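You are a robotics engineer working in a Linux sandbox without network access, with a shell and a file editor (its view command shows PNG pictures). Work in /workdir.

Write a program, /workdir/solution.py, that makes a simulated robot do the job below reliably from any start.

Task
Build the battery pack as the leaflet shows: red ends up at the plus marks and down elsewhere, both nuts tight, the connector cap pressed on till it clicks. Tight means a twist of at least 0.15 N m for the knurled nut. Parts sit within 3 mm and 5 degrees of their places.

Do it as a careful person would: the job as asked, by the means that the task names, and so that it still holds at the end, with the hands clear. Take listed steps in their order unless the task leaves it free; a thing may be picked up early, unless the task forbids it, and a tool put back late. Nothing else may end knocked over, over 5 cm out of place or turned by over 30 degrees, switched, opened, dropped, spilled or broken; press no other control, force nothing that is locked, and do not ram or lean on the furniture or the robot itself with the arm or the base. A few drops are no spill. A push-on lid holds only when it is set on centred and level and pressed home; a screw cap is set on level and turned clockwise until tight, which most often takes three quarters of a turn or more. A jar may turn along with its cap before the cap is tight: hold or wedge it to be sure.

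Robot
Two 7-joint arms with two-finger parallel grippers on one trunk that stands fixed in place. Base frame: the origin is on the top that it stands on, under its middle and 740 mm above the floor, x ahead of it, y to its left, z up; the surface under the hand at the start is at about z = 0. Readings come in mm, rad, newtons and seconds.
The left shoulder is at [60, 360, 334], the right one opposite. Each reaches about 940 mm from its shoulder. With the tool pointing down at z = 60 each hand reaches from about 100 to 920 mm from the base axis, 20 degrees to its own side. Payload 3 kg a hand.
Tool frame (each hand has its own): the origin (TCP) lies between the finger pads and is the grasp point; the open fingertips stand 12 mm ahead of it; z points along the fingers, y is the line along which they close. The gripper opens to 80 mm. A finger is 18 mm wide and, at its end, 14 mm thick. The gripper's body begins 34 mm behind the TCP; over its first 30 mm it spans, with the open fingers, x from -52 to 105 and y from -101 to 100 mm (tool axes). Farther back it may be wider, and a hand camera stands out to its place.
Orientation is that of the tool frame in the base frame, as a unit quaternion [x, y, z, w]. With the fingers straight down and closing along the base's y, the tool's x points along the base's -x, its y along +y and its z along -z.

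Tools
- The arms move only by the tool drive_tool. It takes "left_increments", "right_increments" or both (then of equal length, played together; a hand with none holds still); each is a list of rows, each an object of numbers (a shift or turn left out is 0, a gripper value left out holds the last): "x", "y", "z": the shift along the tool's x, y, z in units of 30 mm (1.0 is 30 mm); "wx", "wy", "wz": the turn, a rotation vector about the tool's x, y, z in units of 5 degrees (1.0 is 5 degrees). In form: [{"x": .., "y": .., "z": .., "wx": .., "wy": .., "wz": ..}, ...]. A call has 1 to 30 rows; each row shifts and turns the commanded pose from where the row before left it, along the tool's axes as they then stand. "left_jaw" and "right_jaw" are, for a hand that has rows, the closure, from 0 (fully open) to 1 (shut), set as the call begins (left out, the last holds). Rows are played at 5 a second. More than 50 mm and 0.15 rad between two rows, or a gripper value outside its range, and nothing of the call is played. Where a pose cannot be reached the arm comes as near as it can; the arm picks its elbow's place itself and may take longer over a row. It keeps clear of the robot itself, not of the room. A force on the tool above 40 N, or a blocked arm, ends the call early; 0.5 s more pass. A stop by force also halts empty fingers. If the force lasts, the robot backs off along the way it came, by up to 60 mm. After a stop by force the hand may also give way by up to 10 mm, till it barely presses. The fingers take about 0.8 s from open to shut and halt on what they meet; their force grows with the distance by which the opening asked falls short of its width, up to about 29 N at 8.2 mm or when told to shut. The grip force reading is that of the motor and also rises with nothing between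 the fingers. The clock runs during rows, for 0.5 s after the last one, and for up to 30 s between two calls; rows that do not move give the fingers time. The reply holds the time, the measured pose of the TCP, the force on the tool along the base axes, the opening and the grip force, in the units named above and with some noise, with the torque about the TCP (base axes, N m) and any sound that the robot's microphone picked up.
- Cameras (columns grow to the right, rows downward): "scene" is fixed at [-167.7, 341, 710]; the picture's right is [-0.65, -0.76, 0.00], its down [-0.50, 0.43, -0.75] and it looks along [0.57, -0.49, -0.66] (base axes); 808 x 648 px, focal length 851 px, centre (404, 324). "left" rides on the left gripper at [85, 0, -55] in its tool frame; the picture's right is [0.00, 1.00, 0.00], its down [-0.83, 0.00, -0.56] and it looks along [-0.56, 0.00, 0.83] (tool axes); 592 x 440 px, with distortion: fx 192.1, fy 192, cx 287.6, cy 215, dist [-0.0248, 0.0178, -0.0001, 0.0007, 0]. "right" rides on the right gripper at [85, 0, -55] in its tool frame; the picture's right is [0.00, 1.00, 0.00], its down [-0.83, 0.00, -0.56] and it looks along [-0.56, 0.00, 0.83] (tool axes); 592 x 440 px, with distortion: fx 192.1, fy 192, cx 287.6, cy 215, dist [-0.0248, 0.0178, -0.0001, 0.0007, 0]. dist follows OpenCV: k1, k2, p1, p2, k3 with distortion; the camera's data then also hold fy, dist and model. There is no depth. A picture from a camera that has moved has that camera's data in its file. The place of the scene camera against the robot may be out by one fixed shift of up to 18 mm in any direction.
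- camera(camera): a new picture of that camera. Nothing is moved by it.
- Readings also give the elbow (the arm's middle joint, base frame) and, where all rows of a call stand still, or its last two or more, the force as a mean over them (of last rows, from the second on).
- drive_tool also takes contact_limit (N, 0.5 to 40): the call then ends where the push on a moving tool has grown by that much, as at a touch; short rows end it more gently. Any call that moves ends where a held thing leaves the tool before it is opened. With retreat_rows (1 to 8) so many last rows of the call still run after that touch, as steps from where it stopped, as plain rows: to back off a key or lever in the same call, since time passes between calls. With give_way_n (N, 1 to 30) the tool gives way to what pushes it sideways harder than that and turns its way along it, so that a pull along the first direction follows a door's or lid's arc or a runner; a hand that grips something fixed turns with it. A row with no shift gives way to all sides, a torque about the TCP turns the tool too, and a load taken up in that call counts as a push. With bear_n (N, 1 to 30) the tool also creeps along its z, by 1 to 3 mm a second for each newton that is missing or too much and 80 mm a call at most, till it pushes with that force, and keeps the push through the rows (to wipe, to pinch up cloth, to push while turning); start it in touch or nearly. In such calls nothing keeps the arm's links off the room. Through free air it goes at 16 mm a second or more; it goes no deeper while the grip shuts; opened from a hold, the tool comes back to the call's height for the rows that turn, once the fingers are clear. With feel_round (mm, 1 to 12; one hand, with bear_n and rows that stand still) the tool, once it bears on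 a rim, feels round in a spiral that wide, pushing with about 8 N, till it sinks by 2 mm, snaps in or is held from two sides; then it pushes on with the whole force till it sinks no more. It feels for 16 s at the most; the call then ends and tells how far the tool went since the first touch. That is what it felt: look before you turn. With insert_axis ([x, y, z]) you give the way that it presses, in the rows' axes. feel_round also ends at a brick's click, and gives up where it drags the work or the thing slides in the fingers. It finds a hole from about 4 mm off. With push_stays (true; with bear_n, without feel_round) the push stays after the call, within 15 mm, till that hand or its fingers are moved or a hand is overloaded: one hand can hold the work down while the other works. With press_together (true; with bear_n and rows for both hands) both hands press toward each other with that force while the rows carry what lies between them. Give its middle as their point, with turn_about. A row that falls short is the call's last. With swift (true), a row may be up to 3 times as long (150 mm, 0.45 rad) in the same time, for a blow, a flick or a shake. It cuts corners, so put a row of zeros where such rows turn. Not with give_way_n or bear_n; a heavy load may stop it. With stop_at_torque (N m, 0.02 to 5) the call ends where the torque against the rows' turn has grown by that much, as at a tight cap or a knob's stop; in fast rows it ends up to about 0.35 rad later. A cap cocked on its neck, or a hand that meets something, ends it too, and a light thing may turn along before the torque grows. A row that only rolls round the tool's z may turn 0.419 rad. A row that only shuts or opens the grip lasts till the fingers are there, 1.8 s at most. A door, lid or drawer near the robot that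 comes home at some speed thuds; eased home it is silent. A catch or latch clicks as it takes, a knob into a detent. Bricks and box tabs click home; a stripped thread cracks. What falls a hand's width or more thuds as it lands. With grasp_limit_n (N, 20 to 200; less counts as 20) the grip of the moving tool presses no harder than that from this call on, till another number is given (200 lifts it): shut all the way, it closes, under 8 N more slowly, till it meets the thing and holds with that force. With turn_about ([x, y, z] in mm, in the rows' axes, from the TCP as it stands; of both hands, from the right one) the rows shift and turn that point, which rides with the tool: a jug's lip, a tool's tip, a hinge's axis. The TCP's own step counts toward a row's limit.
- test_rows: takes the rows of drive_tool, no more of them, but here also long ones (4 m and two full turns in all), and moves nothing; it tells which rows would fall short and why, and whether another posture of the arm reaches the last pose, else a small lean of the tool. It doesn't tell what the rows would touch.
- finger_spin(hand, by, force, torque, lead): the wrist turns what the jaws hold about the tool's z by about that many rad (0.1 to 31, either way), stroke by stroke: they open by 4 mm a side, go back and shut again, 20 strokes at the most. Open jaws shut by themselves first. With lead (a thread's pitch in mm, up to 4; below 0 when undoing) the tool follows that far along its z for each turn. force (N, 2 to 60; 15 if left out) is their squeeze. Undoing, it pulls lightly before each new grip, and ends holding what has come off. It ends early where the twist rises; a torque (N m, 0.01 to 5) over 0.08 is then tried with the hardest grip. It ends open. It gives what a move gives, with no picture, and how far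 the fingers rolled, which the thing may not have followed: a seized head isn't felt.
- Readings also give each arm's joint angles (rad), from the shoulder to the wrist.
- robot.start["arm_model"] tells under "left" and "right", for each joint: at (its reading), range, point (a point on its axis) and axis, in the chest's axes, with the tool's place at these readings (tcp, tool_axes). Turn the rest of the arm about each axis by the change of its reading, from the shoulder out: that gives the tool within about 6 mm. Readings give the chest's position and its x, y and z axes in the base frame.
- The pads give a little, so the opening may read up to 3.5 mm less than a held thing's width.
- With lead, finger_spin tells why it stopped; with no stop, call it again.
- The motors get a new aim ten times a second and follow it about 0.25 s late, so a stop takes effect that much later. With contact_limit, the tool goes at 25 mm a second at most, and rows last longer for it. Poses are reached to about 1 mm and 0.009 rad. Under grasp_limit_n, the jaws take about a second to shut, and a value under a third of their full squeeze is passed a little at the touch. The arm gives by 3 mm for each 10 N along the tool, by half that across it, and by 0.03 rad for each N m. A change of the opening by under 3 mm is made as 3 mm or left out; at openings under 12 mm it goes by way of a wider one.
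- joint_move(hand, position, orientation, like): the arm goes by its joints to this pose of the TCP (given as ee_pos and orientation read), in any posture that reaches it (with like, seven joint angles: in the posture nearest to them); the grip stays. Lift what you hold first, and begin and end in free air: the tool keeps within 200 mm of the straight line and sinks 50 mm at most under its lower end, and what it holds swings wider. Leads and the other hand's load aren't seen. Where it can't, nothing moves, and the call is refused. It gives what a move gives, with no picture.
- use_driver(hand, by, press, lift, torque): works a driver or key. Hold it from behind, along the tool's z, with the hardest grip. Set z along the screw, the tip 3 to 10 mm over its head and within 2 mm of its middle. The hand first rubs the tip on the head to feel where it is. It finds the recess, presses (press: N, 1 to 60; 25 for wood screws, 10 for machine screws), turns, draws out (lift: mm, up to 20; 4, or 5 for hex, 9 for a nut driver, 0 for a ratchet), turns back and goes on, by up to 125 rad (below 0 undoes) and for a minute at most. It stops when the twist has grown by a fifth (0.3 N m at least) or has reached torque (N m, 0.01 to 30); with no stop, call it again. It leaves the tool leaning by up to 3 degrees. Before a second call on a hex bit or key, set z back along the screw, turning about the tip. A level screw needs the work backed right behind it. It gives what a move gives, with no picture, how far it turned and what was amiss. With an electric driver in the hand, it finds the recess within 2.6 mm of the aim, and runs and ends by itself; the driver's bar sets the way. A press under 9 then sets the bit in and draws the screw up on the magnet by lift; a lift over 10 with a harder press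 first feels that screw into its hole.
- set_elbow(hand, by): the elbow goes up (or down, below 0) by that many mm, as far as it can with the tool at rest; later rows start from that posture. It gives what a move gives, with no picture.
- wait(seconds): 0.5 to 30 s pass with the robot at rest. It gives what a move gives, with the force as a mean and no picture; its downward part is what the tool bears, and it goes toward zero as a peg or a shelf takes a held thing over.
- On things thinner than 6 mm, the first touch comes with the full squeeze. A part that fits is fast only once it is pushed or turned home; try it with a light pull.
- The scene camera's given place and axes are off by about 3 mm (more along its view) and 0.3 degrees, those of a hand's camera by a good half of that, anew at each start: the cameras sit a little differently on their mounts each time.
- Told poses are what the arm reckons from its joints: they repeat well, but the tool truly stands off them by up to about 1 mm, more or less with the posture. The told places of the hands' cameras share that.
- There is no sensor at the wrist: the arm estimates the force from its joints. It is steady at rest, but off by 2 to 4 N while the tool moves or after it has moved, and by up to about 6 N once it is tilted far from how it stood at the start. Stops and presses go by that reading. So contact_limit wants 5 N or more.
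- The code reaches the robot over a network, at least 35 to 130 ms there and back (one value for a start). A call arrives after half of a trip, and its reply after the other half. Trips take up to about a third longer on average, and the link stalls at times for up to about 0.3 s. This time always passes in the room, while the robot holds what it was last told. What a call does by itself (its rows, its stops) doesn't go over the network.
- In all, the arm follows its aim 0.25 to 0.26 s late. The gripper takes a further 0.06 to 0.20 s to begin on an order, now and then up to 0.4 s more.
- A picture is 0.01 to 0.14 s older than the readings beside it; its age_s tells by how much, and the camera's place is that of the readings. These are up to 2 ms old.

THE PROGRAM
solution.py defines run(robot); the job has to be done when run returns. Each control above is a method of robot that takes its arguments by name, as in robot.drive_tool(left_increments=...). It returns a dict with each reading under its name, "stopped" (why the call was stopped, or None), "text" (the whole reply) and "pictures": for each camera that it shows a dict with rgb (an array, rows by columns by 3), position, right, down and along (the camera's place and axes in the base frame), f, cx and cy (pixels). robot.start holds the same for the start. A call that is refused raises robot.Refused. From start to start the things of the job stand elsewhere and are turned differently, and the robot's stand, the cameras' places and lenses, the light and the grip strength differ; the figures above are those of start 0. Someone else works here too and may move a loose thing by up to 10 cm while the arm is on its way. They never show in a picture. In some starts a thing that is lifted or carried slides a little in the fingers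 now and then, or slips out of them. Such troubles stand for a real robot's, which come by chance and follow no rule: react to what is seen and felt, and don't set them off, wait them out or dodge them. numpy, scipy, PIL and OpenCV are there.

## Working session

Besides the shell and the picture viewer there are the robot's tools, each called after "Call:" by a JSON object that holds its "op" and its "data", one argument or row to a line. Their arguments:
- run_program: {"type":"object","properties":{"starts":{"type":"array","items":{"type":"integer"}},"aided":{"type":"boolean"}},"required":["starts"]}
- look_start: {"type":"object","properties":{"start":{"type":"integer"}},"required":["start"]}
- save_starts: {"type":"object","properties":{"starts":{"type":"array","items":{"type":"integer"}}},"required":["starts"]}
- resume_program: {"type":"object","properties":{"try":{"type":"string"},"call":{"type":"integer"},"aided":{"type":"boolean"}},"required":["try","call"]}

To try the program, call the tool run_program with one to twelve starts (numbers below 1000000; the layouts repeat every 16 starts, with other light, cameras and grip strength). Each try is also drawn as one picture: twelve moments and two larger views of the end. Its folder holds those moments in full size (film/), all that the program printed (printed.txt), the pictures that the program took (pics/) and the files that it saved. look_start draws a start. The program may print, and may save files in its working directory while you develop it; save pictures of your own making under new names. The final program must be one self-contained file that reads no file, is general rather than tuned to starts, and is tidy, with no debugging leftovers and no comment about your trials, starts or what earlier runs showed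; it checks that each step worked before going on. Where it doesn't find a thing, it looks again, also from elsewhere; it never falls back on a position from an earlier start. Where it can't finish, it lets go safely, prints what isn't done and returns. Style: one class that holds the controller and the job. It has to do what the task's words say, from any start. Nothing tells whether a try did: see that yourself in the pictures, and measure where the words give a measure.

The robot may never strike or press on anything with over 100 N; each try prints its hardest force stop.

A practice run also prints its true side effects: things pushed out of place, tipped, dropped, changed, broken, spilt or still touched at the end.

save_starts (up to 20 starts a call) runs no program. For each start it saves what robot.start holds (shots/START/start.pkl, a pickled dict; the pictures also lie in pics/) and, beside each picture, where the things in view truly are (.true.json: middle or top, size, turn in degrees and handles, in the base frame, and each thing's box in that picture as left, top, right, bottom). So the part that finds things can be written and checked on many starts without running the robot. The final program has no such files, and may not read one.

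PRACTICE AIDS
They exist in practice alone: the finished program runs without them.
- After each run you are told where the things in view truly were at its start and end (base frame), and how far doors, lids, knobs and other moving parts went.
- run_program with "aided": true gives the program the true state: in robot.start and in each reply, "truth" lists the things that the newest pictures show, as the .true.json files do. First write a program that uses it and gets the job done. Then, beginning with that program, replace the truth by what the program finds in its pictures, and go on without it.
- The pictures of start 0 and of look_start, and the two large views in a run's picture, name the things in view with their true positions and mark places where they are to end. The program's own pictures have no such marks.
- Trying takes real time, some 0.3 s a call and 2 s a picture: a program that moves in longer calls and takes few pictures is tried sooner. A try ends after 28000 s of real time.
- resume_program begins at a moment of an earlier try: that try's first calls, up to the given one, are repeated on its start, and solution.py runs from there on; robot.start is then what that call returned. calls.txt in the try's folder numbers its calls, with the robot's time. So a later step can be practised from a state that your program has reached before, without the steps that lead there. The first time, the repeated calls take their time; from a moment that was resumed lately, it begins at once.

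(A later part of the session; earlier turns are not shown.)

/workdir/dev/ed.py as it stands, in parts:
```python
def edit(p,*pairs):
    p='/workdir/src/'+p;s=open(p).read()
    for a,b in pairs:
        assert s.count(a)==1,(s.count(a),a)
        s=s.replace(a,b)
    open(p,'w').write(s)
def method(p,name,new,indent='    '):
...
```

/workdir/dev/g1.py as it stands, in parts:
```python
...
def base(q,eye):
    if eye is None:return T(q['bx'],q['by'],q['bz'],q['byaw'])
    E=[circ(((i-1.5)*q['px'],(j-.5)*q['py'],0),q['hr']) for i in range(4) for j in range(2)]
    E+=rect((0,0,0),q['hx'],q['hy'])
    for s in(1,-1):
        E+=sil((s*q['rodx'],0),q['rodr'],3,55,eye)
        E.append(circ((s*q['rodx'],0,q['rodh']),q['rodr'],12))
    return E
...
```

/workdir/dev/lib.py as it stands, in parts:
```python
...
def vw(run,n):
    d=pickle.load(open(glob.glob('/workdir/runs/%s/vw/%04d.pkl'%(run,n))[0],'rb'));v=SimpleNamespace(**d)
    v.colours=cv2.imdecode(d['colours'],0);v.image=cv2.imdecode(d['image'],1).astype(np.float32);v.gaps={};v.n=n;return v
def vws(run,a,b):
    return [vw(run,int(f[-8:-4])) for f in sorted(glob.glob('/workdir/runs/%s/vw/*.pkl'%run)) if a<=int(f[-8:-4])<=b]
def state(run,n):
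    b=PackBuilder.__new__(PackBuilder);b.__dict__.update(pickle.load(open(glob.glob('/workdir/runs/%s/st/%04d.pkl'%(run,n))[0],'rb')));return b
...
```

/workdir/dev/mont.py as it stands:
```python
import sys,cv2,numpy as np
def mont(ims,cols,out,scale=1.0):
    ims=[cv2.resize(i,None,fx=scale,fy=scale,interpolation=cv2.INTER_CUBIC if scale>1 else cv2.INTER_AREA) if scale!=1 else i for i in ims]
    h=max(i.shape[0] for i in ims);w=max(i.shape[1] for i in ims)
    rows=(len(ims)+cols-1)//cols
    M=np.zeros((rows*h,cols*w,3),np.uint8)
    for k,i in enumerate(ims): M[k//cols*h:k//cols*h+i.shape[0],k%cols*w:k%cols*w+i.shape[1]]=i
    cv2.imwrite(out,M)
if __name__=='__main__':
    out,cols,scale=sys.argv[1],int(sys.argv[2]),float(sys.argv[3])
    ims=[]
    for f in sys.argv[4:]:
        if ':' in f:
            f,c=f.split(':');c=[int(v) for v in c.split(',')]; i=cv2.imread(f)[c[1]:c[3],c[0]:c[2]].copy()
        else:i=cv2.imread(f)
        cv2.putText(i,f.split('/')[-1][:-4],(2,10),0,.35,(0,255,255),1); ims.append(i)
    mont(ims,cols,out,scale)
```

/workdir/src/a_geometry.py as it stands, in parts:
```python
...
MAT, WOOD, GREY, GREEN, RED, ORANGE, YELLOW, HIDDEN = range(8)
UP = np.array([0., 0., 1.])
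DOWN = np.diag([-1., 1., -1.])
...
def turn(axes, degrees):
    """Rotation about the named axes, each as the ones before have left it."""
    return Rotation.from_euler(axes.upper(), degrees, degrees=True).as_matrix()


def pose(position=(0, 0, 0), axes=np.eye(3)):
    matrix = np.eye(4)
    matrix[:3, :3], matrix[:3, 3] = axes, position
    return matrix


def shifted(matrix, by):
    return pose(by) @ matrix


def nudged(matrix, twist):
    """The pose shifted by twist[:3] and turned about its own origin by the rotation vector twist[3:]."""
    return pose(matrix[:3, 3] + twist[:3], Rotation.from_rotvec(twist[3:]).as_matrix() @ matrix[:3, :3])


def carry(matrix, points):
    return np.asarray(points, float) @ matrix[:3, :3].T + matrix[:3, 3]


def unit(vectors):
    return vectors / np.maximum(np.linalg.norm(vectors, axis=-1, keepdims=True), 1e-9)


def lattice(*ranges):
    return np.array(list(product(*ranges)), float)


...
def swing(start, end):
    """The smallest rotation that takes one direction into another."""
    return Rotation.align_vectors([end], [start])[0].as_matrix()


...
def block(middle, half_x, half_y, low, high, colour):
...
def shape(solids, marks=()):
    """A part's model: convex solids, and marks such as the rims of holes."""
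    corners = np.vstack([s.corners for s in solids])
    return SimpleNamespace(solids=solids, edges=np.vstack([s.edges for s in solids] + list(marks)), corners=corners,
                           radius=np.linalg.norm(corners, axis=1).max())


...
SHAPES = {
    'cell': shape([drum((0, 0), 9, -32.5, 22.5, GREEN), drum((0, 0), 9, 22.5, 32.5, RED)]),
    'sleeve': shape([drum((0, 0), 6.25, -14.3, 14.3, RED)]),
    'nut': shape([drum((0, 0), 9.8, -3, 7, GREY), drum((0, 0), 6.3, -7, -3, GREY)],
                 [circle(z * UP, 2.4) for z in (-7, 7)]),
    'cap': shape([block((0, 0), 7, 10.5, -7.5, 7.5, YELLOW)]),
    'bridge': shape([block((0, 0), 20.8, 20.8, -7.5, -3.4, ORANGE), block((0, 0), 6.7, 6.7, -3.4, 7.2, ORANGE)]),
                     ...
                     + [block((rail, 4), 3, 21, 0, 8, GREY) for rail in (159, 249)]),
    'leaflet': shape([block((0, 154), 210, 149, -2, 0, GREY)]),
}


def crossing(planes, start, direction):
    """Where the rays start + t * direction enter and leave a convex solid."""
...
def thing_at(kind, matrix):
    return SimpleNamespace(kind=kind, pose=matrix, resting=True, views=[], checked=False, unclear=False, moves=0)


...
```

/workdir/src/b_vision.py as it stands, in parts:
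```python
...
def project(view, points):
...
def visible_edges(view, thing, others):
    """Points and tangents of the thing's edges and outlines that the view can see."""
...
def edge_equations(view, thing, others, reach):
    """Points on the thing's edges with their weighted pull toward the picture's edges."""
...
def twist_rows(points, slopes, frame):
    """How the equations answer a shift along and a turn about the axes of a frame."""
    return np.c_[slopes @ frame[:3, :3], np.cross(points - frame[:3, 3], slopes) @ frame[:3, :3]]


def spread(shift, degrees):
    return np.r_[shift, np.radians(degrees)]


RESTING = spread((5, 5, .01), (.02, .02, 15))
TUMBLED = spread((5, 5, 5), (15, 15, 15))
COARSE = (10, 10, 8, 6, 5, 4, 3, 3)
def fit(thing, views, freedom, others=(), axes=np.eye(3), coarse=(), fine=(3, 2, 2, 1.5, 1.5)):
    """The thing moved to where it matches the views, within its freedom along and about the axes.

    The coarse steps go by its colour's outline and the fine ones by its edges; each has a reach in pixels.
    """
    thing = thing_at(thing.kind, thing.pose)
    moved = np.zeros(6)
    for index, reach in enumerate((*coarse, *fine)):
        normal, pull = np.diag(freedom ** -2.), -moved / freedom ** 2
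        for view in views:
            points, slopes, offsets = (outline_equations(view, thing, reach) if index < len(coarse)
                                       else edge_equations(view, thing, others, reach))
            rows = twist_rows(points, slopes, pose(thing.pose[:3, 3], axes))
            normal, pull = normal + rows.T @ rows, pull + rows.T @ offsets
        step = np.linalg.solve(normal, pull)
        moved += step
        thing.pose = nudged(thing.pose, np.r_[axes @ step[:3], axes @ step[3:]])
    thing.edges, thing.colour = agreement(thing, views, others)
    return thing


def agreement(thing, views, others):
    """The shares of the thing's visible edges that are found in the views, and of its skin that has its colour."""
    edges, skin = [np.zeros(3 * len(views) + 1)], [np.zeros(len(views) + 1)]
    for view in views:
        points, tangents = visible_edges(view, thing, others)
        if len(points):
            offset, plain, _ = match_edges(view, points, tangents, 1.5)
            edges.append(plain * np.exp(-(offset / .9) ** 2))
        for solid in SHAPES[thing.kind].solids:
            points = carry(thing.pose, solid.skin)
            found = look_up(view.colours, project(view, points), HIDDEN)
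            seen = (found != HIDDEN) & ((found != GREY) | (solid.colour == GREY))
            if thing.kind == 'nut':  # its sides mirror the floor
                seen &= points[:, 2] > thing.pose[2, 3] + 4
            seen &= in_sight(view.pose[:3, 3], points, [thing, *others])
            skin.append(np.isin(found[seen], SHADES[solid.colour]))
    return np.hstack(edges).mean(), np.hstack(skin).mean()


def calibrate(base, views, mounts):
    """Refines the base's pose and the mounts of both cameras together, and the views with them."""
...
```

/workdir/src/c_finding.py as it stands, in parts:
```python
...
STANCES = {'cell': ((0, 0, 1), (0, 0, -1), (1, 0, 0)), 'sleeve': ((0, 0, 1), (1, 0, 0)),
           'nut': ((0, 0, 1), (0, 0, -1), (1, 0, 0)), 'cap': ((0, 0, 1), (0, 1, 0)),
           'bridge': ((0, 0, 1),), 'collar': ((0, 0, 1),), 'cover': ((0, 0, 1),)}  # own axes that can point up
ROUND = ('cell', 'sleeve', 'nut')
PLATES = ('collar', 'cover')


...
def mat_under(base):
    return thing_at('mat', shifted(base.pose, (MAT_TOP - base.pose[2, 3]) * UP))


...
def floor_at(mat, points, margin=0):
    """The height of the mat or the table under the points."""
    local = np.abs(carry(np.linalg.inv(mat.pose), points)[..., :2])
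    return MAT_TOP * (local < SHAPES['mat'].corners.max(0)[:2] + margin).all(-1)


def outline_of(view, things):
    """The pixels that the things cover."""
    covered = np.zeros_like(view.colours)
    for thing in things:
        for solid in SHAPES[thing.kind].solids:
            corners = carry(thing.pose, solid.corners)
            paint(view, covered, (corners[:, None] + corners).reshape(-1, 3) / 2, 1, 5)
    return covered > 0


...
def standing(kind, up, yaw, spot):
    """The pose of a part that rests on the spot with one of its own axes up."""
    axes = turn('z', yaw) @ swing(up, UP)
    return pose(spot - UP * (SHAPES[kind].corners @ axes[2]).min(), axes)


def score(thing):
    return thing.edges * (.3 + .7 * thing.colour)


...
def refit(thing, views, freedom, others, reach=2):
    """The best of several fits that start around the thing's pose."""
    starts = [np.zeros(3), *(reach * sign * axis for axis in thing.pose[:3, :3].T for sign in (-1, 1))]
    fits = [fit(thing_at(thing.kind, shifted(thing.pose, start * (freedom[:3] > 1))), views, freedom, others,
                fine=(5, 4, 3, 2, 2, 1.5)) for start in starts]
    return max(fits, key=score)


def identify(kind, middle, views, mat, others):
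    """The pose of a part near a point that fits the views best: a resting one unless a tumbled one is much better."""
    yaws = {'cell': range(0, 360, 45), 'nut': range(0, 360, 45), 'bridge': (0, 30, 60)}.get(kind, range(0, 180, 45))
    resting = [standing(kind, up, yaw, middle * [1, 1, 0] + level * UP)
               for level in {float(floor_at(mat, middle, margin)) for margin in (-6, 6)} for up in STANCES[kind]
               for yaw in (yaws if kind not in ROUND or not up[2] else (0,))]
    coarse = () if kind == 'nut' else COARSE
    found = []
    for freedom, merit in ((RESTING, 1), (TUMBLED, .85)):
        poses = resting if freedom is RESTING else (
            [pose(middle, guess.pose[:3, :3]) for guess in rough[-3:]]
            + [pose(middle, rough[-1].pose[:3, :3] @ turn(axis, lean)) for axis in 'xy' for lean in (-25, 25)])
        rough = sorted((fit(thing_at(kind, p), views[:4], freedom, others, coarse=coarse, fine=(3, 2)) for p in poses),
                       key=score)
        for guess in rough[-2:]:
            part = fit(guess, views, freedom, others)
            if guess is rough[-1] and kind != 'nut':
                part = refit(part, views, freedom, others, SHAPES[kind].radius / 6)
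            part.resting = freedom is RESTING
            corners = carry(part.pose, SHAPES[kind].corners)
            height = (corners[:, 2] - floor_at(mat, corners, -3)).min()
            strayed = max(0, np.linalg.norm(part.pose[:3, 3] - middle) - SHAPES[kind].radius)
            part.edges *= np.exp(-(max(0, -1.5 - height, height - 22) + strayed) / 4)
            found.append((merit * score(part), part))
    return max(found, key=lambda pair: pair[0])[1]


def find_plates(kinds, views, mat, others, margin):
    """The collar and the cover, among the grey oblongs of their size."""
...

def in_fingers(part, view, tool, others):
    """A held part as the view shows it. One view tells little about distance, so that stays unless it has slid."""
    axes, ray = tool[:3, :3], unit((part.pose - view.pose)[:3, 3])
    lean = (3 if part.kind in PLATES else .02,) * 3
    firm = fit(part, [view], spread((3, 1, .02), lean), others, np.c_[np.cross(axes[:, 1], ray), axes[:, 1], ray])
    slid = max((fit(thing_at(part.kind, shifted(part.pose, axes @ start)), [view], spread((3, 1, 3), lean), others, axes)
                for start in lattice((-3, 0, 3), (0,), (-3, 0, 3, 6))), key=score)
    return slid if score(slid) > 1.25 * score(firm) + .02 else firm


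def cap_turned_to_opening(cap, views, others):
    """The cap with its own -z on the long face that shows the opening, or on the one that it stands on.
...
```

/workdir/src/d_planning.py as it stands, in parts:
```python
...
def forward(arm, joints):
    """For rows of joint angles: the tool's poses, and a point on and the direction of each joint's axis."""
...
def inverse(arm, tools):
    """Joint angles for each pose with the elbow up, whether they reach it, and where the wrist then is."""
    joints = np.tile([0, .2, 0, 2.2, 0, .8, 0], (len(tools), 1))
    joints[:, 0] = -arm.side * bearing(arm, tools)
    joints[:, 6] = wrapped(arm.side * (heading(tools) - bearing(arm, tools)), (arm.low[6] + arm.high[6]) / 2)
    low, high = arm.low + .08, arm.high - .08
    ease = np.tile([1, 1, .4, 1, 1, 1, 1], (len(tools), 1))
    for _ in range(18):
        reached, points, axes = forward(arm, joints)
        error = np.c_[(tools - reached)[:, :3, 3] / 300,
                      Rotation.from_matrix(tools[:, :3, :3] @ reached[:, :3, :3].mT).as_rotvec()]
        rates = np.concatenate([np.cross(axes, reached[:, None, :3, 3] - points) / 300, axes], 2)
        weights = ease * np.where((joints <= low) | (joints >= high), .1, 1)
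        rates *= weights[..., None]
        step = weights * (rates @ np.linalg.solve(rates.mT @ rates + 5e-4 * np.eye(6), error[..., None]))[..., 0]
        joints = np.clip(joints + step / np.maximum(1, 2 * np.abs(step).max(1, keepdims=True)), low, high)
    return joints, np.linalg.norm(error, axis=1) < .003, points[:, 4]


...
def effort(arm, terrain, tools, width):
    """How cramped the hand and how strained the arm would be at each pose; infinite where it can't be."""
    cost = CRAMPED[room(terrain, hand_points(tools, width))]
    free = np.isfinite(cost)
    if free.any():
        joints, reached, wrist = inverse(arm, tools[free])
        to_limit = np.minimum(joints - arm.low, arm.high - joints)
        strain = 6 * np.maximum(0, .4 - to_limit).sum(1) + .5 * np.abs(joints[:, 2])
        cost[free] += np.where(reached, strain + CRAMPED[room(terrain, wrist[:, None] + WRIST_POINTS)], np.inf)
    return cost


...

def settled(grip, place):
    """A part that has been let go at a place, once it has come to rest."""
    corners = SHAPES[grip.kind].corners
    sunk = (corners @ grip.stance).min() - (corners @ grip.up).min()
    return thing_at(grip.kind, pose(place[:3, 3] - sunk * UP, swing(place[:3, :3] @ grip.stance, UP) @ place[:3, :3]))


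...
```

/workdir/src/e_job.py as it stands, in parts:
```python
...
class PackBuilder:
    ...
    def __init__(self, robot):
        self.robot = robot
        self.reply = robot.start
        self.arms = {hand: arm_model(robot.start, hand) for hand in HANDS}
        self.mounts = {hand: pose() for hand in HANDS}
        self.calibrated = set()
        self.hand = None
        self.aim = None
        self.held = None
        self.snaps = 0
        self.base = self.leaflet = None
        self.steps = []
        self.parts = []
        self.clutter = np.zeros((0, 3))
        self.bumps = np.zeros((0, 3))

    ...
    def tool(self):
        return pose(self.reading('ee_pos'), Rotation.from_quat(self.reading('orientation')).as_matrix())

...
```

View /workdir/v/a.png

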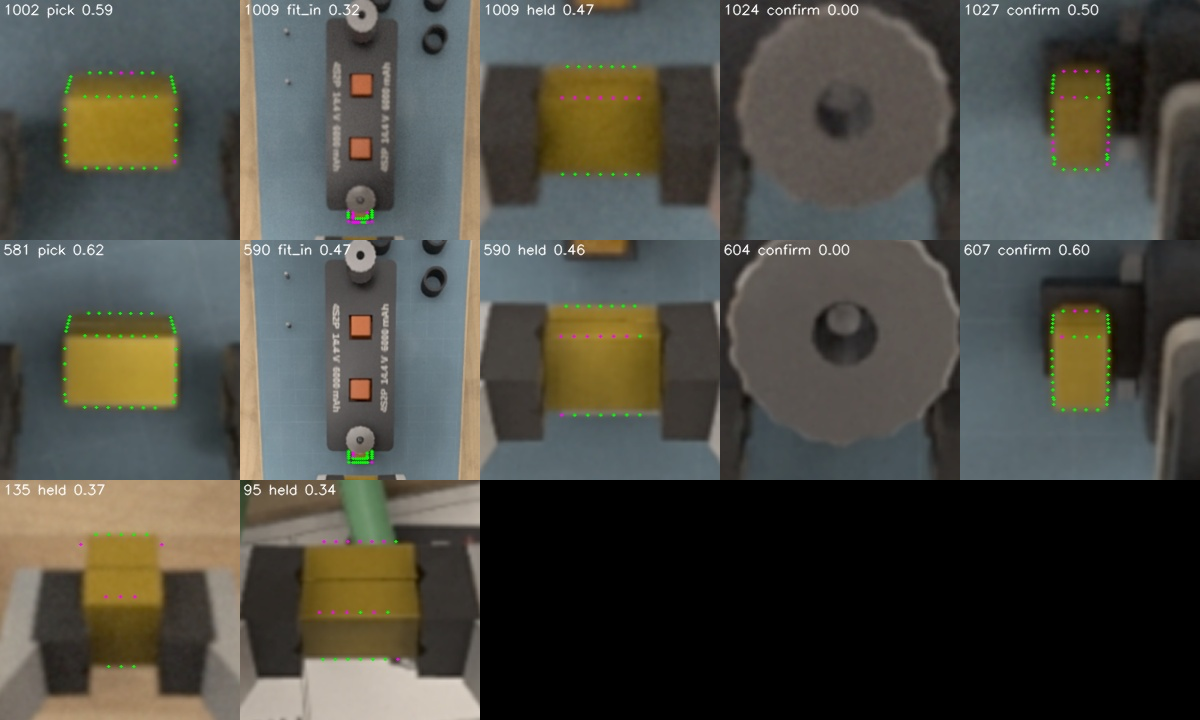

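```bash
cd /workdir; cat > dev/t24.py <<'E'
from lib import *
import os
for run in sys.argv[1:]:
  for f in sorted(glob.glob('/workdir/runs/%s/ov/*held.jpg'%run)):
    n=int(os.path.basename(f)[:4]);v=vw(run,n);g=v.held
    part=thing_at(g.kind,v.tool@g.held);tool=v.tool;others=[]
    axes, ray = tool[:3, :3], unit((part.pose - v.pose)[:3, 3])
    lean = (3 if part.kind in PLATES else .02,) * 3
    R=np.c_[np.cross(axes[:, 1], ray), axes[:, 1], ray]
    firm = fit(part, [v], spread((3, 1, .02), lean), others, R)
    slid = max((fit(thing_at(part.kind, shifted(part.pose, axes @ start)), [v], spread((3, 1, 3), lean), others, axes) for start in lattice((-3, 0, 3), (0,), (-3, 0, 3, 6))), key=score)
    c=[np.array(x['centre']) for x in v.truth if x['name'].endswith(g.kind)]
    tr=min((x-part.pose[:3,3] for x in c),key=np.linalg.norm) if c else np.full(3,np.nan)
    d=lambda t:((t.pose-part.pose)[:3,3]@R).round(1)
    if np.linalg.norm(d(slid))>1.8 or np.linalg.norm(tr)>2.2 or np.linalg.norm(d(firm))>1.2:
        print(run[-6:],n,v.hand[0],g.kind,'tilt%d'%np.degrees(np.arcsin(tool[2,0])),'true(tool)',(tr@axes).round(1),'true',(tr@R).round(1),'firm',d(firm),'%.2f'%score(firm),'slid',d(slid),'%.2f'%score(slid),'*'*int(score(slid) > 1.25 * score(firm) + .02))
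E
cd dev; OMP_NUM_THREADS=1 python t24.py 021_start1 021_start3 022_start0 022_start2 022_start7 022_start8 | sed 's/  */ /g'
```

```text
start0 96 l bridge tilt-29 true(tool) [-0. -0.3 -0.7] true [-0.5 -0.3 -0.4] firm [-0.1 0.1 0. ] 0.22 slid [-1.9 -0.4 -2.2] 0.29 
start0 123 l cell tilt0 true(tool) [-0.8 0.4 -0.6] true [-1. 0.4 0.1] firm [-0.4 0.2 0. ] 0.57 slid [-0.4 0.2 2.6] 0.58 
start0 226 l cell tilt0 true(tool) [-0.2 0.1 -0.8] true [-0.7 0.1 -0.5] firm [-0.1 0.1 -0. ] 0.47 slid [ 0.3 0.5 -3.2] 0.49 
start0 304 l cell tilt5 true(tool) [ 1.2 0.5 -1. ] true [ 0.1 0.5 -1.6] firm [ 0.1 -0.3 -0. ] 0.46 slid [-0.6 -0.2 3. ] 0.54 
start0 338 l cell tilt60 true(tool) [-0.1 -0.1 -0.8] true [-0.7 -0.1 -0.4] firm [-0.8 -0.6 -0. ] 0.46 slid [-1.1 -0. -2.1] 0.60 *
start0 384 l sleeve tilt0 true(tool) [1.4 0.7 0.6] true [ 1.4 0.7 -0.7] firm [0.1 0.8 0. ] 0.30 slid [1.5 0.8 1.4] 0.58 *
start0 436 l collar tilt-5 true(tool) [ 0.2 0.4 -0.6] true [-0.1 0.4 -0.6] firm [ 0. -0.1 -0. ] 0.42 slid [ 1.1 0.3 -3.9] 0.44 
start0 481 l bridge tilt15 true(tool) [-0.8 -0.5 1.7] true [ 0.9 -0.5 1.6] firm [0.3 0.2 0. ] 0.55 slid [ 0.6 -0.3 2.3] 0.65 
start0 612 r nut tilt49 true(tool) [-0.9 -0. -0.4] true [-0.8 -0. 0.5] firm [-0.3 0.8 0. ] 0.48 slid [-0.4 1. 2.6] 0.57 
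start0 703 r cap tilt-14 true(tool) [nan nan nan] true [nan nan nan] firm [ 0.2 -0. -0. ] 0.27 slid [-0.8 0. 3.6] 0.42 *
start2 135 l cap tilt0 true(tool) [nan nan nan] true [nan nan nan] firm [ 1. -0. 0.] 0.17 slid [ 2.3 -0. -2.6] 0.35 *
start2 348 r cell tilt0 true(tool) [-2.2 0.1 -0.4] true [-1.9 0.1 1.2] firm [-0.2 0.1 -0. ] 0.65 slid [-0.2 0.1 -0.2] 0.65 
start2 460 r cell tilt0 true(tool) [-0.7 -0.4 -0.5] true [-0.9 -0.4 0.1] firm [-0.1 -0.3 0. ] 0.51 slid [ 4.8 -0.4 1.3] 0.55 
start2 595 r cell tilt-10 true(tool) [ 0.6 -0.5 -0.7] true [-0.3 -0.5 -0.9] firm [ 0. 0.7 -0. ] 0.44 slid [ 0.2 1.9 -2.7] 0.71 *
start2 668 r sleeve tilt0 true(tool) [-0.3 1.1 -0.9] true [-0.9 1.1 -0.3] firm [ 0.4 0.9 -0. ] 0.65 slid [0.4 0.9 1.7] 0.71 
start2 717 r sleeve tilt0 true(tool) [-0.1 1.2 0.1] true [0. 1.2 0.1] firm [ 0.2 0.8 -0. ] 0.58 slid [-0.2 0.9 -3. ] 0.59 
start2 867 l bridge tilt0 true(tool) [ 1.1 -0.8 0.4] true [ 1. -0.8 -0.6] firm [-0.3 -0.2 0. ] 0.40 slid [0.1 0.1 1.8] 0.50 
start2 983 l nut tilt0 true(tool) [-0.9 -0.1 -0.4] true [-0.9 -0.1 0.5] firm [-0.9 0.3 -0. ] 0.50 slid [-1.2 0.3 2. ] 0.56 
start2 1009 l cap tilt29 true(tool) [nan nan nan] true [nan nan nan] firm [-0.5 0. -0. ] 0.29 slid [ 0. -0. 6.3] 0.45 *
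start7 95 l cap tilt0 true(tool) [nan nan nan] true [nan nan nan] firm [-1. 0. 0.] 0.36 slid [-1.8 -0. -2.5] 0.38 
start7 198 r cell tilt0 true(tool) [ 0.4 -0.4 -0.3] true [ 0.1 -0.4 -0.5] firm [-0.1 -1.3 -0. ] 0.59 slid [-0. -1.3 1.3] 0.63 
start7 247 r cell tilt0 true(tool) [ 0.3 -0.4 -0.1] true [ 0.1 -0.4 -0.3] firm [ 0.3 -0.4 -0. ] 0.64 slid [ 0.3 -0.4 1.9] 0.68 
start7 317 r cell tilt20 true(tool) [-1.1 -0.5 1.1] true [ 0.3 -0.5 1.6] firm [-0.1 -0.4 -0. ] 0.29 slid [-0.7 -0.3 2. ] 0.40 *
start7 361 r cell tilt0 true(tool) [-0.3 -0. -0. ] true [-0.2 -0. 0.2] firm [0.4 0.5 0. ] 0.62 slid [0.2 0.4 1.9] 0.65 
start7 393 l sleeve tilt0 true(tool) [ 1.1 -0.8 -0.2] true [ 0.6 -0.8 -1. ] firm [ 0.2 -0.3 -0. ] 0.50 slid [ 0.2 -0. -2.5] 0.53 
start7 441 l collar tilt0 true(tool) [-0.4 -0.1 -0.3] true [-0.5 -0.1 0.1] firm [-0.4 0.4 -0. ] 0.43 slid [-2.3 -0.1 -2.2] 0.44 
start7 492 l bridge tilt14 true(tool) [-0.7 -0.1 -0.2] true [-0.6 -0.1 0.4] firm [ 0.2 -0. 0. ] 0.41 slid [-0.4 0. 3.1] 0.66 *
start7 590 l cap tilt29 true(tool) [nan nan nan] true [nan nan nan] firm [ 0.3 0. -0. ] 0.46 slid [0.9 0. 3.5] 0.55 
start8 266 r cell tilt0 true(tool) [-0.1 -0.6 -0.1] true [-0.2 -0.6 0. ] firm [ 0.3 -0.4 0. ] 0.64 slid [ 0.2 -0.4 2.5] 0.67 
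start8 344 r cell tilt24 true(tool) [-0.9 0.1 0.2] true [-0.3 0.1 0.8] firm [ 0.3 0.5 -0. ] 0.36 slid [-0.2 0.4 2. ] 0.49 *
start8 364 r cell tilt-44 true(tool) [-1.6 -0.4 1.6] true [-0.1 -0.4 2.2] firm [ 1.1 0.3 -0. ] 0.50 slid [-0.5 0. 4.4] 0.55 
start8 390 r cell tilt0 true(tool) [ 0.6 -0.4 1.7] true [ 1.6 -0.4 0.8] firm [ 0.8 -0.2 0. ] 0.47 slid [ 1.9 -0.2 0.8] 0.65 *
start8 530 r collar tilt0 true(tool) [ 0.1 -0.6 0.1] true [ 0.2 -0.6 -0. ] firm [-0.6 -0.1 0. ] 0.48 slid [-1.9 -0.5 -1.3] 0.50 
start8 563 l bridge tilt0 true(tool) [-0.2 0. 4.7] true [3.6 0. 3. ] firm [-0.1 -0.8 0. ] 0.38 slid [3.4 0.1 3.8] 0.55 *
start8 588 l bridge tilt0 true(tool) [ 0.3 -0.7 0.1] true [ 0.3 -0.7 -0.2] firm [-0.5 -0.6 0. ] 0.48 slid [-0.5 -0.6 2.3] 0.64 *
start8 658 l nut tilt0 true(tool) [-0.8 0.5 -0.1] true [-0.5 0.5 0.6] firm [-0.3 0.2 -0. ] 0.57 slid [-0.4 0.1 1.8] 0.61 
start8 718 l nut tilt54 true(tool) [ 3.5 -0.6 -2.3] true [ 0.3 -0.6 -4.2] firm [-0.2 0.2 -0. ] 0.45 slid [-0.4 -0.1 3.4] 0.61 *
```

```bash
cd /workdir; cat > dev/t25.py <<'E'
from lib import *
cases=[('022_start7',59,64,pose((283.1,-116.7,21.5),turn('z',-25)),0),('022_start7',100,106,pose((420.2,-59.8,21.5),turn('z',-14)),0),
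 ('022_start2',99,105,pose((147.5,-52.9,7),turn('zy',(135,90))),1),('022_start2',141,150,pose((219.5,-180.9,21),turn('zy',(90,90))),1),('022_start0',59,64,pose((175.3,-173,7.5),turn('z',81)),0),('022_start8',59,67,pose((189.5,-116.5,10.5),turn('zx',(0,90))),2)]
data=[]
for run,a,b,M,k in cases:
    V=vws(run,a,b);fl=14*(M[2,3]>14)
    t=max((fit(thing_at('cap',pose(M[:3,3],turn('z',y)@M[:3,:3])),V,RESTING,coarse=COARSE) for y in range(0,180,15)),key=score);data.append((V,t,k,fl));print(run,len(V),t.pose[:3,3],score(t))
for hx,hy,hz in [(7,10.5,7.5),(6.5,10.5,7.5),(6.75,10.5,7.5),(6.25,10.5,7.5),(6.5,10.25,7.5),(6.5,10.75,7.5),(6.5,10.5,7.25),(6.5,10.5,7.75),(6.5,10.5,8)]:
    SHAPES['cap']=shape([block((0,0),hx,hy,-hz,hz,YELLOW)]);S=[]
    for V,t,k,fl in data:
        M=t.pose.copy();M[2,3]=fl+(hz,hx,hy)[k];S.append(fit(thing_at('cap',M),V,RESTING).edges)
    print(hx,hy,hz,np.array(S),np.mean(S).round(3))
E
cd dev; OMP_NUM_THREADS=1 python t25.py
```

```text
022_start7 2 [ 283.07 -116.82   21.5 ] 0.6440323364563205
022_start7 3 [419.94 -59.61  21.5 ] 0.6624919105993163
022_start2 2 [147.85 -53.39   7.  ] 0.39218376348815487
022_start2 3 [ 219.87 -180.69   21.  ] 0.3766146729953228
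022_start0 2 [ 175.09 -173.02    7.5 ] 0.5425208617753721
022_start8 3 [ 189.17 -116.45   10.5 ] 0.6430617066464138
7 10.5 7.5 [0.75 0.76 0.48 0.48 0.61 0.73] 0.634
6.5 10.5 7.5 [0.79 0.74 0.45 0.4  0.65 0.75] 0.63
6.75 10.5 7.5 [0.8  0.78 0.47 0.44 0.65 0.77] 0.651
6.25 10.5 7.5 [0.73 0.65 0.44 0.4  0.62 0.7 ] 0.59
6.5 10.25 7.5 [0.69 0.67 0.42 0.4  0.6  0.71] 0.581
6.5 10.75 7.5 [0.78 0.72 0.49 0.4  0.66 0.72] 0.629
6.5 10.5 7.25 [0.72 0.67 0.46 0.46 0.67 0.73] 0.621
6.5 10.5 7.75 [0.78 0.72 0.42 0.41 0.59 0.69] 0.604
6.5 10.5 8 [0.72 0.65 0.4  0.43 0.63 0.64] 0.577
```

```bash
cd /workdir; cat dev/ed.py; cat > dev/e1.py <<'E'
from ed import *
edit('a_geometry',("block((0, 0), 7, 10.5, -7.5, 7.5, YELLOW)","block((0, 0), 6.75, 10.5, -7.5, 7.5, YELLOW)"),
("""    'leaflet': shape([block((0, 154), 210, 149, -2, 0, GREY)]),
}
""","""    'leaflet': shape([block((0, 154), 210, 149, -2, 0, GREY)]),
}
ROUND = ('cell', 'sleeve', 'nut')
PLATES = ('collar', 'cover')
"""))
edit('c_finding',("""ROUND = ('cell', 'sleeve', 'nut')
PLATES = ('collar', 'cover')
""",""))
edit('b_vision',("""    thing = thing_at(thing.kind, thing.pose)
    moved = np.zeros(6)
""","""    thing, start = thing_at(thing.kind, thing.pose), thing.pose[:3, :3]
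    moved = np.zeros(6)
"""),("""    thing.edges, thing.colour = agreement""","""    if thing.kind in ROUND:  # a spin about its own axis doesn't show
        thing.pose[:3, :3] = swing(start[:, 2], thing.pose[:3, 2]) @ start
    thing.edges, thing.colour = agreement"""))
method('b_vision','calibrate','''def calibrate(base, views):
    """Refines the base's pose and the camera's mount together, and the views with them. Gives the mount's change."""
    freedom = np.r_[spread((9, 9, .5), (.1, .1, 5)), spread((1.5, 1.5, 2.5), (.25, .25, .25))]
    moved, mount = np.zeros(12), pose()
    for reach in (7, 7, 6, 6, 5, 5, 4, 4, 3, 3, 2, 2, 1.5, 1.5):
        normal, pull = np.diag(freedom ** -2.), -moved / freedom ** 2
        for view in views:
            points, slopes, offsets = edge_equations(view, base, (), reach)
            rows = np.c_[twist_rows(points, slopes, pose(base.pose[:3, 3])), -twist_rows(points, slopes, view.pose)]
            normal, pull = normal + rows.T @ rows / 9, pull + rows.T @ offsets / 9
        step = np.linalg.solve(normal, pull)
        moved += step
        base.pose, change = nudged(base.pose, step[:6]), nudged(pose(), step[6:])
        mount = mount @ change
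        for view in views:
            view.pose = view.pose @ change
    return mount
''',indent='')
E
cd dev; python e1.py; cat > t26.py <<'E'
from lib import *
cases=[('022_start8',692,699,(256.3,-243.2,23.8),(-.15,.99,0)),('022_start8',723,729,(241.6,-239,21),(0,0,-1)),('022_start8',68,73,(179.3,62.4,7),(0,0,-1)),('022_start8',74,79,(274.9,-2.5,21),(0,0,1)),
('022_start0',71,76,(195.4,85.3,9.8),None),('022_start0',618,624,(238.4,98.9,21),(0,0,1)),('022_start2',106,111,(214.2,19.6,21),(0,0,1)),('022_start2',112,118,(141.2,99.4,7),(0,0,1)),('022_start7',71,76,(191.9,-46.7,7),(0,0,1))]
rng=np.random.default_rng(0)
for run,a,b,c,ax in cases:
    V=vws(run,a,b);S=state(run,int(sorted(glob.glob('/workdir/runs/%s/st/*'%run))[0][-8:-4]));mat=mat_under(S.base);out=[];t0=time.time()
    for k in range(5):
        d=6*np.r_[np.cos(k*1.257),np.sin(k*1.257),0]
        t=identify('nut',np.array(c)+d,V,mat,[S.base]);e=np.linalg.norm(t.pose[:3,3]-c)
        out.append('%.1f/%s/%.2f'%(e,'%.1f'%(t.pose[:3,2]@ax) if ax else t.pose[:3,2].round(1),score(t)))
    print(run,a,len(V),*out,'%.1fs'%((time.time()-t0)/5),flush=True)
E
OMP_NUM_THREADS=1 python t26.py
```

```text
def edit(p,*pairs):
    p='/workdir/src/'+p;s=open(p).read()
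    for a,b in pairs:
        assert s.count(a)==1,(s.count(a),a)
        s=s.replace(a,b)
    open(p,'w').write(s)
def method(p,name,new,indent='    '):
    import re
    p='/workdir/src/'+p;s=open(p).read()
    m=re.search(r'^%sdef %s\(.*?(?=^%s(def |# -)|^\S|\Z)'%(indent,name,indent) if indent else r'^def %s\(.*?(?=^[^\s)]|\Z)'%name,s,re.S|re.M)
    if not indent:
        a=re.search(r'^def %s\('%name,s,re.M).start();m2=re.search(r'^[^\s]',s[a+4:],re.M|re.S);m2=re.search(r'\n(?=[^\s])',s[a:]);b=a+m2.end() if m2 else len(s)
    else: a,b=m.span()
    old=s[a:b];tail=old[len(old.rstrip('\n')):]
    open(p,'w').write(s[:a]+(new.strip('\n')+tail if new else '')+s[b:])
022_start8 692 3 6.2/-0.0/0.24 5.4/0.1/0.27 5.8/0.0/0.27 5.7/0.0/0.25 5.8/-0.2/0.22 0.3s
022_start8 723 3 6.6/-0.0/0.24 6.4/0.0/0.24 6.3/-0.0/0.27 5.8/-0.0/0.25 5.4/1.0/0.26 0.3s
022_start8 68 2 5.3/1.0/0.31 6.0/1.0/0.22 6.0/-0.0/0.26 5.4/1.0/0.22 6.1/-0.0/0.22 0.2s
022_start8 74 2 6.9/-0.0/0.31 4.8/-1.0/0.23 5.1/-1.0/0.24 5.0/-1.0/0.28 6.0/0.0/0.25 0.2s
022_start0 71 2 5.3/[-0.1  1.  -0. ]/0.31 5.3/[0.1 1.  0. ]/0.30 6.1/[ 0. -0. -1.]/0.25 5.2/[0.1 1.  0. ]/0.31 6.1/[-0. -1.  0.]/0.34 0.2s
022_start0 618 3 6.5/0.0/0.19 6.7/-0.0/0.22 6.8/0.0/0.21 7.1/-0.0/0.24 7.0/0.0/0.22 0.3s
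022_start2 106 2 3.2/1.0/0.31 5.9/0.0/0.24 7.4/-0.0/0.21 5.2/0.1/0.21 6.1/-0.0/0.27 0.2s
022_start2 112 2 6.0/0.0/0.24 6.5/-0.0/0.20 4.6/-1.0/0.21 6.7/0.0/0.19 6.3/0.0/0.24 0.2s
022_start7 71 2 4.0/-1.0/0.32 6.0/-0.0/0.23 5.0/-1.0/0.22 7.3/0.0/0.21 5.8/0.0/0.27 0.2sTraceback (most recent call last):
  File "/workdir/dev/e1.py", line 2, in <module>
    edit('a_geometry',("block((0, 0), 7, 10.5, -7.5, 7.5, YELLOW)","block((0, 0), 6.75, 10.5, -7.5, 7.5, YELLOW)"),
    ~~~~^^^^^^^^^^^^^^^^^^^^^^^^^^^^^^^^^^^^^^^^^^^^^^^^^^^^^^^^^^^^^^^^^^^^^^^^^^^^^^^^^^^^^^^^^^^^^^^^^^^^^^^^^^^
    ("""    'leaflet': shape([block((0, 154), 210, 149, -2, 0, GREY)]),
    ^^^^^^^^^^^^^^^^^^^^^^^^^^^^^^^^^^^^^^^^^^^^^^^^^^^^^^^^^^^^^^^^^^^
    ...<4 lines>...
    PLATES = ('collar', 'cover')
    ^^^^^^^^^^^^^^^^^^^^^^^^^^^^
    """))
    ^^^^^
  File "/workdir/dev/ed.py", line 2, in edit
    p='/workdir/src/'+p;s=open(p).read()
                          ~~~~^^^
FileNotFoundError: [Errno 2] No such file or directory: '/workdir/src/a_geometry'
```

```bash
cd /workdir/dev; sed -i "s#p='/workdir/src/'+p;#p='/workdir/src/'+p.replace('.py','')+'.py';#" ed.py; python e1.py; cat > e2.py <<'E'
from ed import *
edit('b_vision',("""def agreement(thing, views, others):""",'''def swept(thing, views, others, reach):
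    """The thing shifted over the floor to where the pictures change most across its edges."""
    shifts = lattice(*[np.linspace(-reach, reach, 19)] * 2, (0,))
    total = np.zeros(len(shifts))
    for view in views:
        points, tangents = visible_edges(view, thing, others)
        if len(points):
            across = unit(project(view, points + .1 * tangents) - project(view, points))[:, ::-1] * [1.3, -1.3]
            pixels = project(view, points + shifts[:, None])
            first, second = (cv2.remap(view.image, (pixels + side * across).astype(np.float32), None, cv2.INTER_LINEAR)
                             for side in (-1, 1))
            change = np.linalg.norm(first - second, axis=2) / (np.linalg.norm(first + second, axis=2) / 2 + 60)
            total += np.minimum(change, .2).sum(1)
    return thing_at(thing.kind, shifted(thing.pose, shifts[total.argmax()]))


def agreement(thing, views, others):'''))
method('c_finding','identify','''def identify(kind, middle, views, mat, others):
    """The pose of a part near a point that fits the views best: a resting one unless a tumbled one is much better."""
    def roughly(start, freedom):
        if kind == 'nut':  # it mirrors its surroundings, so its colour is no guide
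            return fit(swept(thing_at(kind, start), views[:4], others, 9), views[:4], freedom, others, fine=(4, 3, 2))
        return fit(thing_at(kind, start), views[:4], freedom, others, coarse=COARSE, fine=(3, 2))

    yaws = {'cell': range(0, 360, 45), 'nut': range(0, 360, 24), 'bridge': (0, 30, 60)}.get(kind, range(0, 180, 45))
    poses = [standing(kind, up, yaw, middle * [1, 1, 0] + level * UP)
             for level in {float(floor_at(mat, middle, margin)) for margin in (-6, 6)} for up in STANCES[kind]
             for yaw in (yaws if kind not in ROUND or not up[2] else (0,))]
    found = []
    for freedom, merit in ((RESTING, 1), (TUMBLED, .85)):
        rough = sorted((roughly(start, freedom) for start in poses), key=score)
        for guess in rough[-2:]:
            part = fit(guess, views, freedom, others)
            if guess is rough[-1] and kind != 'nut':
                part = refit(part, views, freedom, others, SHAPES[kind].radius / 6)
            part.resting = freedom is RESTING
            height = clearance(part, mat)
            strayed = max(0, np.linalg.norm(part.pose[:3, 3] - middle) - SHAPES[kind].radius)
            part.edges *= np.exp(-(max(0, -1.5 - height, height - 22) + strayed) / 4)
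            part.pose = shifted(part.pose, max(0, -height) * UP)
            found.append((merit * score(part), part))
        poses = ([pose(middle, guess.pose[:3, :3]) for guess in rough[-3:]]
                 + [pose(middle, rough[-1].pose[:3, :3] @ turn(axis, lean)) for axis in 'xy' for lean in (-25, 25)])
    return max(found, key=lambda pair: pair[0])[1]
''',indent='')
edit('c_finding',("""def outline_of(view, things):""",'''def clearance(part, mat):
    """How far the part's lowest corner is over the floor."""
    corners = carry(part.pose, SHAPES[part.kind].corners)
    return (corners[:, 2] - floor_at(mat, corners, -3)).min()


def outline_of(view, things):'''))
method('c_finding','in_fingers','''def in_fingers(part, view, tool, others):
    """A held part as the view shows it. One view tells little about distance, so that stays unless it has slid."""
    axes, ray = tool[:3, :3], unit((part.pose - view.pose)[:3, 3])
    sight = np.c_[np.cross(axes[:, 1], ray), axes[:, 1], ray]
    lean = (3 if part.kind in PLATES else .02,) * 3
    firm = fit(part, [view], spread((3, 1, .02), lean), others, sight)
    starts = [thing_at(part.kind, shifted(part.pose, axes @ by)) for by in lattice((-3, 0, 3), (0,), (-3, 0, 3, 6))]
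    slid = max((fit(start, [view], spread((3, 1, 3), lean), others, axes) for start in starts), key=score)
    plain = abs((slid.pose - part.pose)[:3, 3] @ sight[:, 0]) > 1.2 and score(slid) > 1.25 * score(firm) + .02
    return slid if plain else firm
''',indent='')
E
python e2.py; OMP_NUM_THREADS=1 python t26.py
```

```text
022_start8 692 3 0.0/1.0/0.60 0.0/1.0/0.61 0.0/1.0/0.60 0.0/1.0/0.60 0.0/1.0/0.61 0.8s
022_start8 723 3 0.5/1.0/0.63 0.5/1.0/0.63 0.5/1.0/0.63 0.5/1.0/0.64 0.5/1.0/0.64 0.7s
022_start8 68 2 0.4/1.0/0.57 0.5/1.0/0.53 0.4/1.0/0.57 0.4/1.0/0.57 0.5/1.0/0.53 0.5s
022_start8 74 2 0.3/1.0/0.62 0.3/1.0/0.63 0.3/1.0/0.59 0.3/1.0/0.63 0.3/1.0/0.60 0.5s
022_start0 71 2 0.2/[-1.  0.  0.]/0.51 0.2/[-1.  0.  0.]/0.51 0.2/[-1.  0.  0.]/0.51 0.2/[-1.  0.  0.]/0.51 0.2/[-1.  0.  0.]/0.51 0.5s
022_start0 618 3 0.0/1.0/0.43 0.0/1.0/0.43 0.0/1.0/0.44 0.0/1.0/0.44 0.0/1.0/0.44 0.7s
022_start2 106 2 0.5/1.0/0.56 0.6/1.0/0.56 0.6/1.0/0.56 0.6/1.0/0.56 0.6/1.0/0.57 0.6s
022_start2 112 2 0.2/1.0/0.55 0.2/1.0/0.55 0.2/1.0/0.56 0.2/1.0/0.55 0.2/1.0/0.55 0.5s
022_start7 71 2 0.3/1.0/0.65 0.3/1.0/0.66 0.3/1.0/0.66 0.3/1.0/0.66 0.3/1.0/0.66 0.5s
```

```bash
cd /workdir/dev; cat > e3.py <<'E'
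from ed import *
edit('d_planning',
('''    """Joint angles for each pose with the elbow up, whether they reach it, and where the wrist then is."""''','''    """Joint angles for each pose with the elbow up, whether they reach it, and where elbow and wrist then are."""'''),
("np.linalg.norm(error, axis=1) < .003, points[:, 4]","np.linalg.norm(error, axis=1) < .003, points[:, 3], points[:, 5]"),
("""        joints, reached, wrist = inverse(arm, tools[free])
        to_limit = np.minimum(joints - arm.low, arm.high - joints)
        strain = 6 * np.maximum(0, .4 - to_limit).sum(1) + .5 * np.abs(joints[:, 2])
""","""        joints, reached, elbow, wrist = inverse(arm, tools[free])
        to_limit = np.minimum(joints - arm.low, arm.high - joints)
        to_mast = np.linalg.norm(np.linspace(elbow, wrist, 6)[..., :2], axis=-1).min(0)
        strain = 6 * np.maximum(0, .4 - to_limit).sum(1) + .5 * np.abs(joints[:, 2]) + np.maximum(0, 210 - to_mast) / 12
"""))
method('d_planning','settled','''def settled(grip, place):
    """A part that has been let go at a place, once it has tipped over its lowest corner and come to rest."""
    pivot = min(carry(place, SHAPES[grip.kind].corners), key=lambda corner: corner[2])
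    return thing_at(grip.kind, pose(pivot, swing(place[:3, :3] @ grip.stance, UP)) @ shifted(place, -pivot))
''',indent='')
E
python e3.py; cat > t27.py <<'E'
from lib import *
b=state('022_start8',729) if glob.glob('/workdir/runs/022_start8/st/0729.pkl') else state('022_start8',669)
arm=b.arms['left'];q=np.array([[0.864, 0.709, 0.538, 2.084, -2.126, 0.929, -0.667]])
T,P,A=forward(arm,q);print(T[0,:3,3]);print(P[0])
j,r,e,w=inverse(arm,T);print(j,r,e,w,np.linalg.norm(np.linspace(e,w,6)[...,:2],axis=-1).min(0))
for h,p,hd,t in (('left',(147.5,-52.9,13.8),-176,0),('right',(175.9,-168,17.5),81,45),('right',(141.3,99.4,14),-3,0),('left',(179.5,60.1,17),-85,40),('right',(189.8,85.4,17.5),0,-24),('left',(274.8,-2.5,30),-174,29),('left',(192,-46,14),-167,0)):
    j,r,e,w=inverse(b.arms[h],pose(p,turn('zy',(hd,t))@DOWN)[None]);print(h,p,r,e,w,np.linalg.norm(np.linspace(e,w,6)[...,:2],axis=-1).min(0))
E
OMP_NUM_THREADS=1 python t27.py
```

```text
[ 235.22 -235.4    53.3 ]
[[  60.2   360.1   334.  ]
 [  60.2   360.1   334.  ]
 [ 193.78  203.59  573.81]
 [ 196.62  135.29  527.75]
 [ 159.86 -117.62  229.44]
 [ 159.86 -117.62  229.44]
 [ 168.01 -189.18  111.15]]
[[ 1.6   0.65 -0.24  2.03 -1.96  0.57 -0.46]] [ True] [[ 72.51 105.33 538.03]] [[ 155.88 -133.12  237.21]] [106.19]
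left (147.5, -52.9, 13.8) [ True] [[102.01 162.48 590.68]] [[129.37  33.19 220.77]] [133.56]
right (175.9, -168, 17.5) [ True] [[ 136.23 -188.58  601.46]] [[185.8  -84.36 226.09]] [204.06]
right (141.3, 99.4, 14) [ True] [[  97.82 -146.9   578.71]] [[125.97  12.71 221.  ]] [121.86]
left (179.5, 60.1, 17) [ True] [[123.52 159.48 583.86]] [[178.8   -6.04 231.95]] [167.85]
right (189.8, 85.4, 17.5) [ True] [[   4.84 -134.01  563.31]] [[138.6    5.12 221.3 ]] [97.7]
left (274.8, -2.5, 30) [ True] [[137.72 185.22 598.75]] [[235.72  39.2  247.51]] [217.67]
left (192, -46, 14) [ True] [[123.01 166.7  589.62]] [[164.9   37.7  220.97]] [168.91]
```

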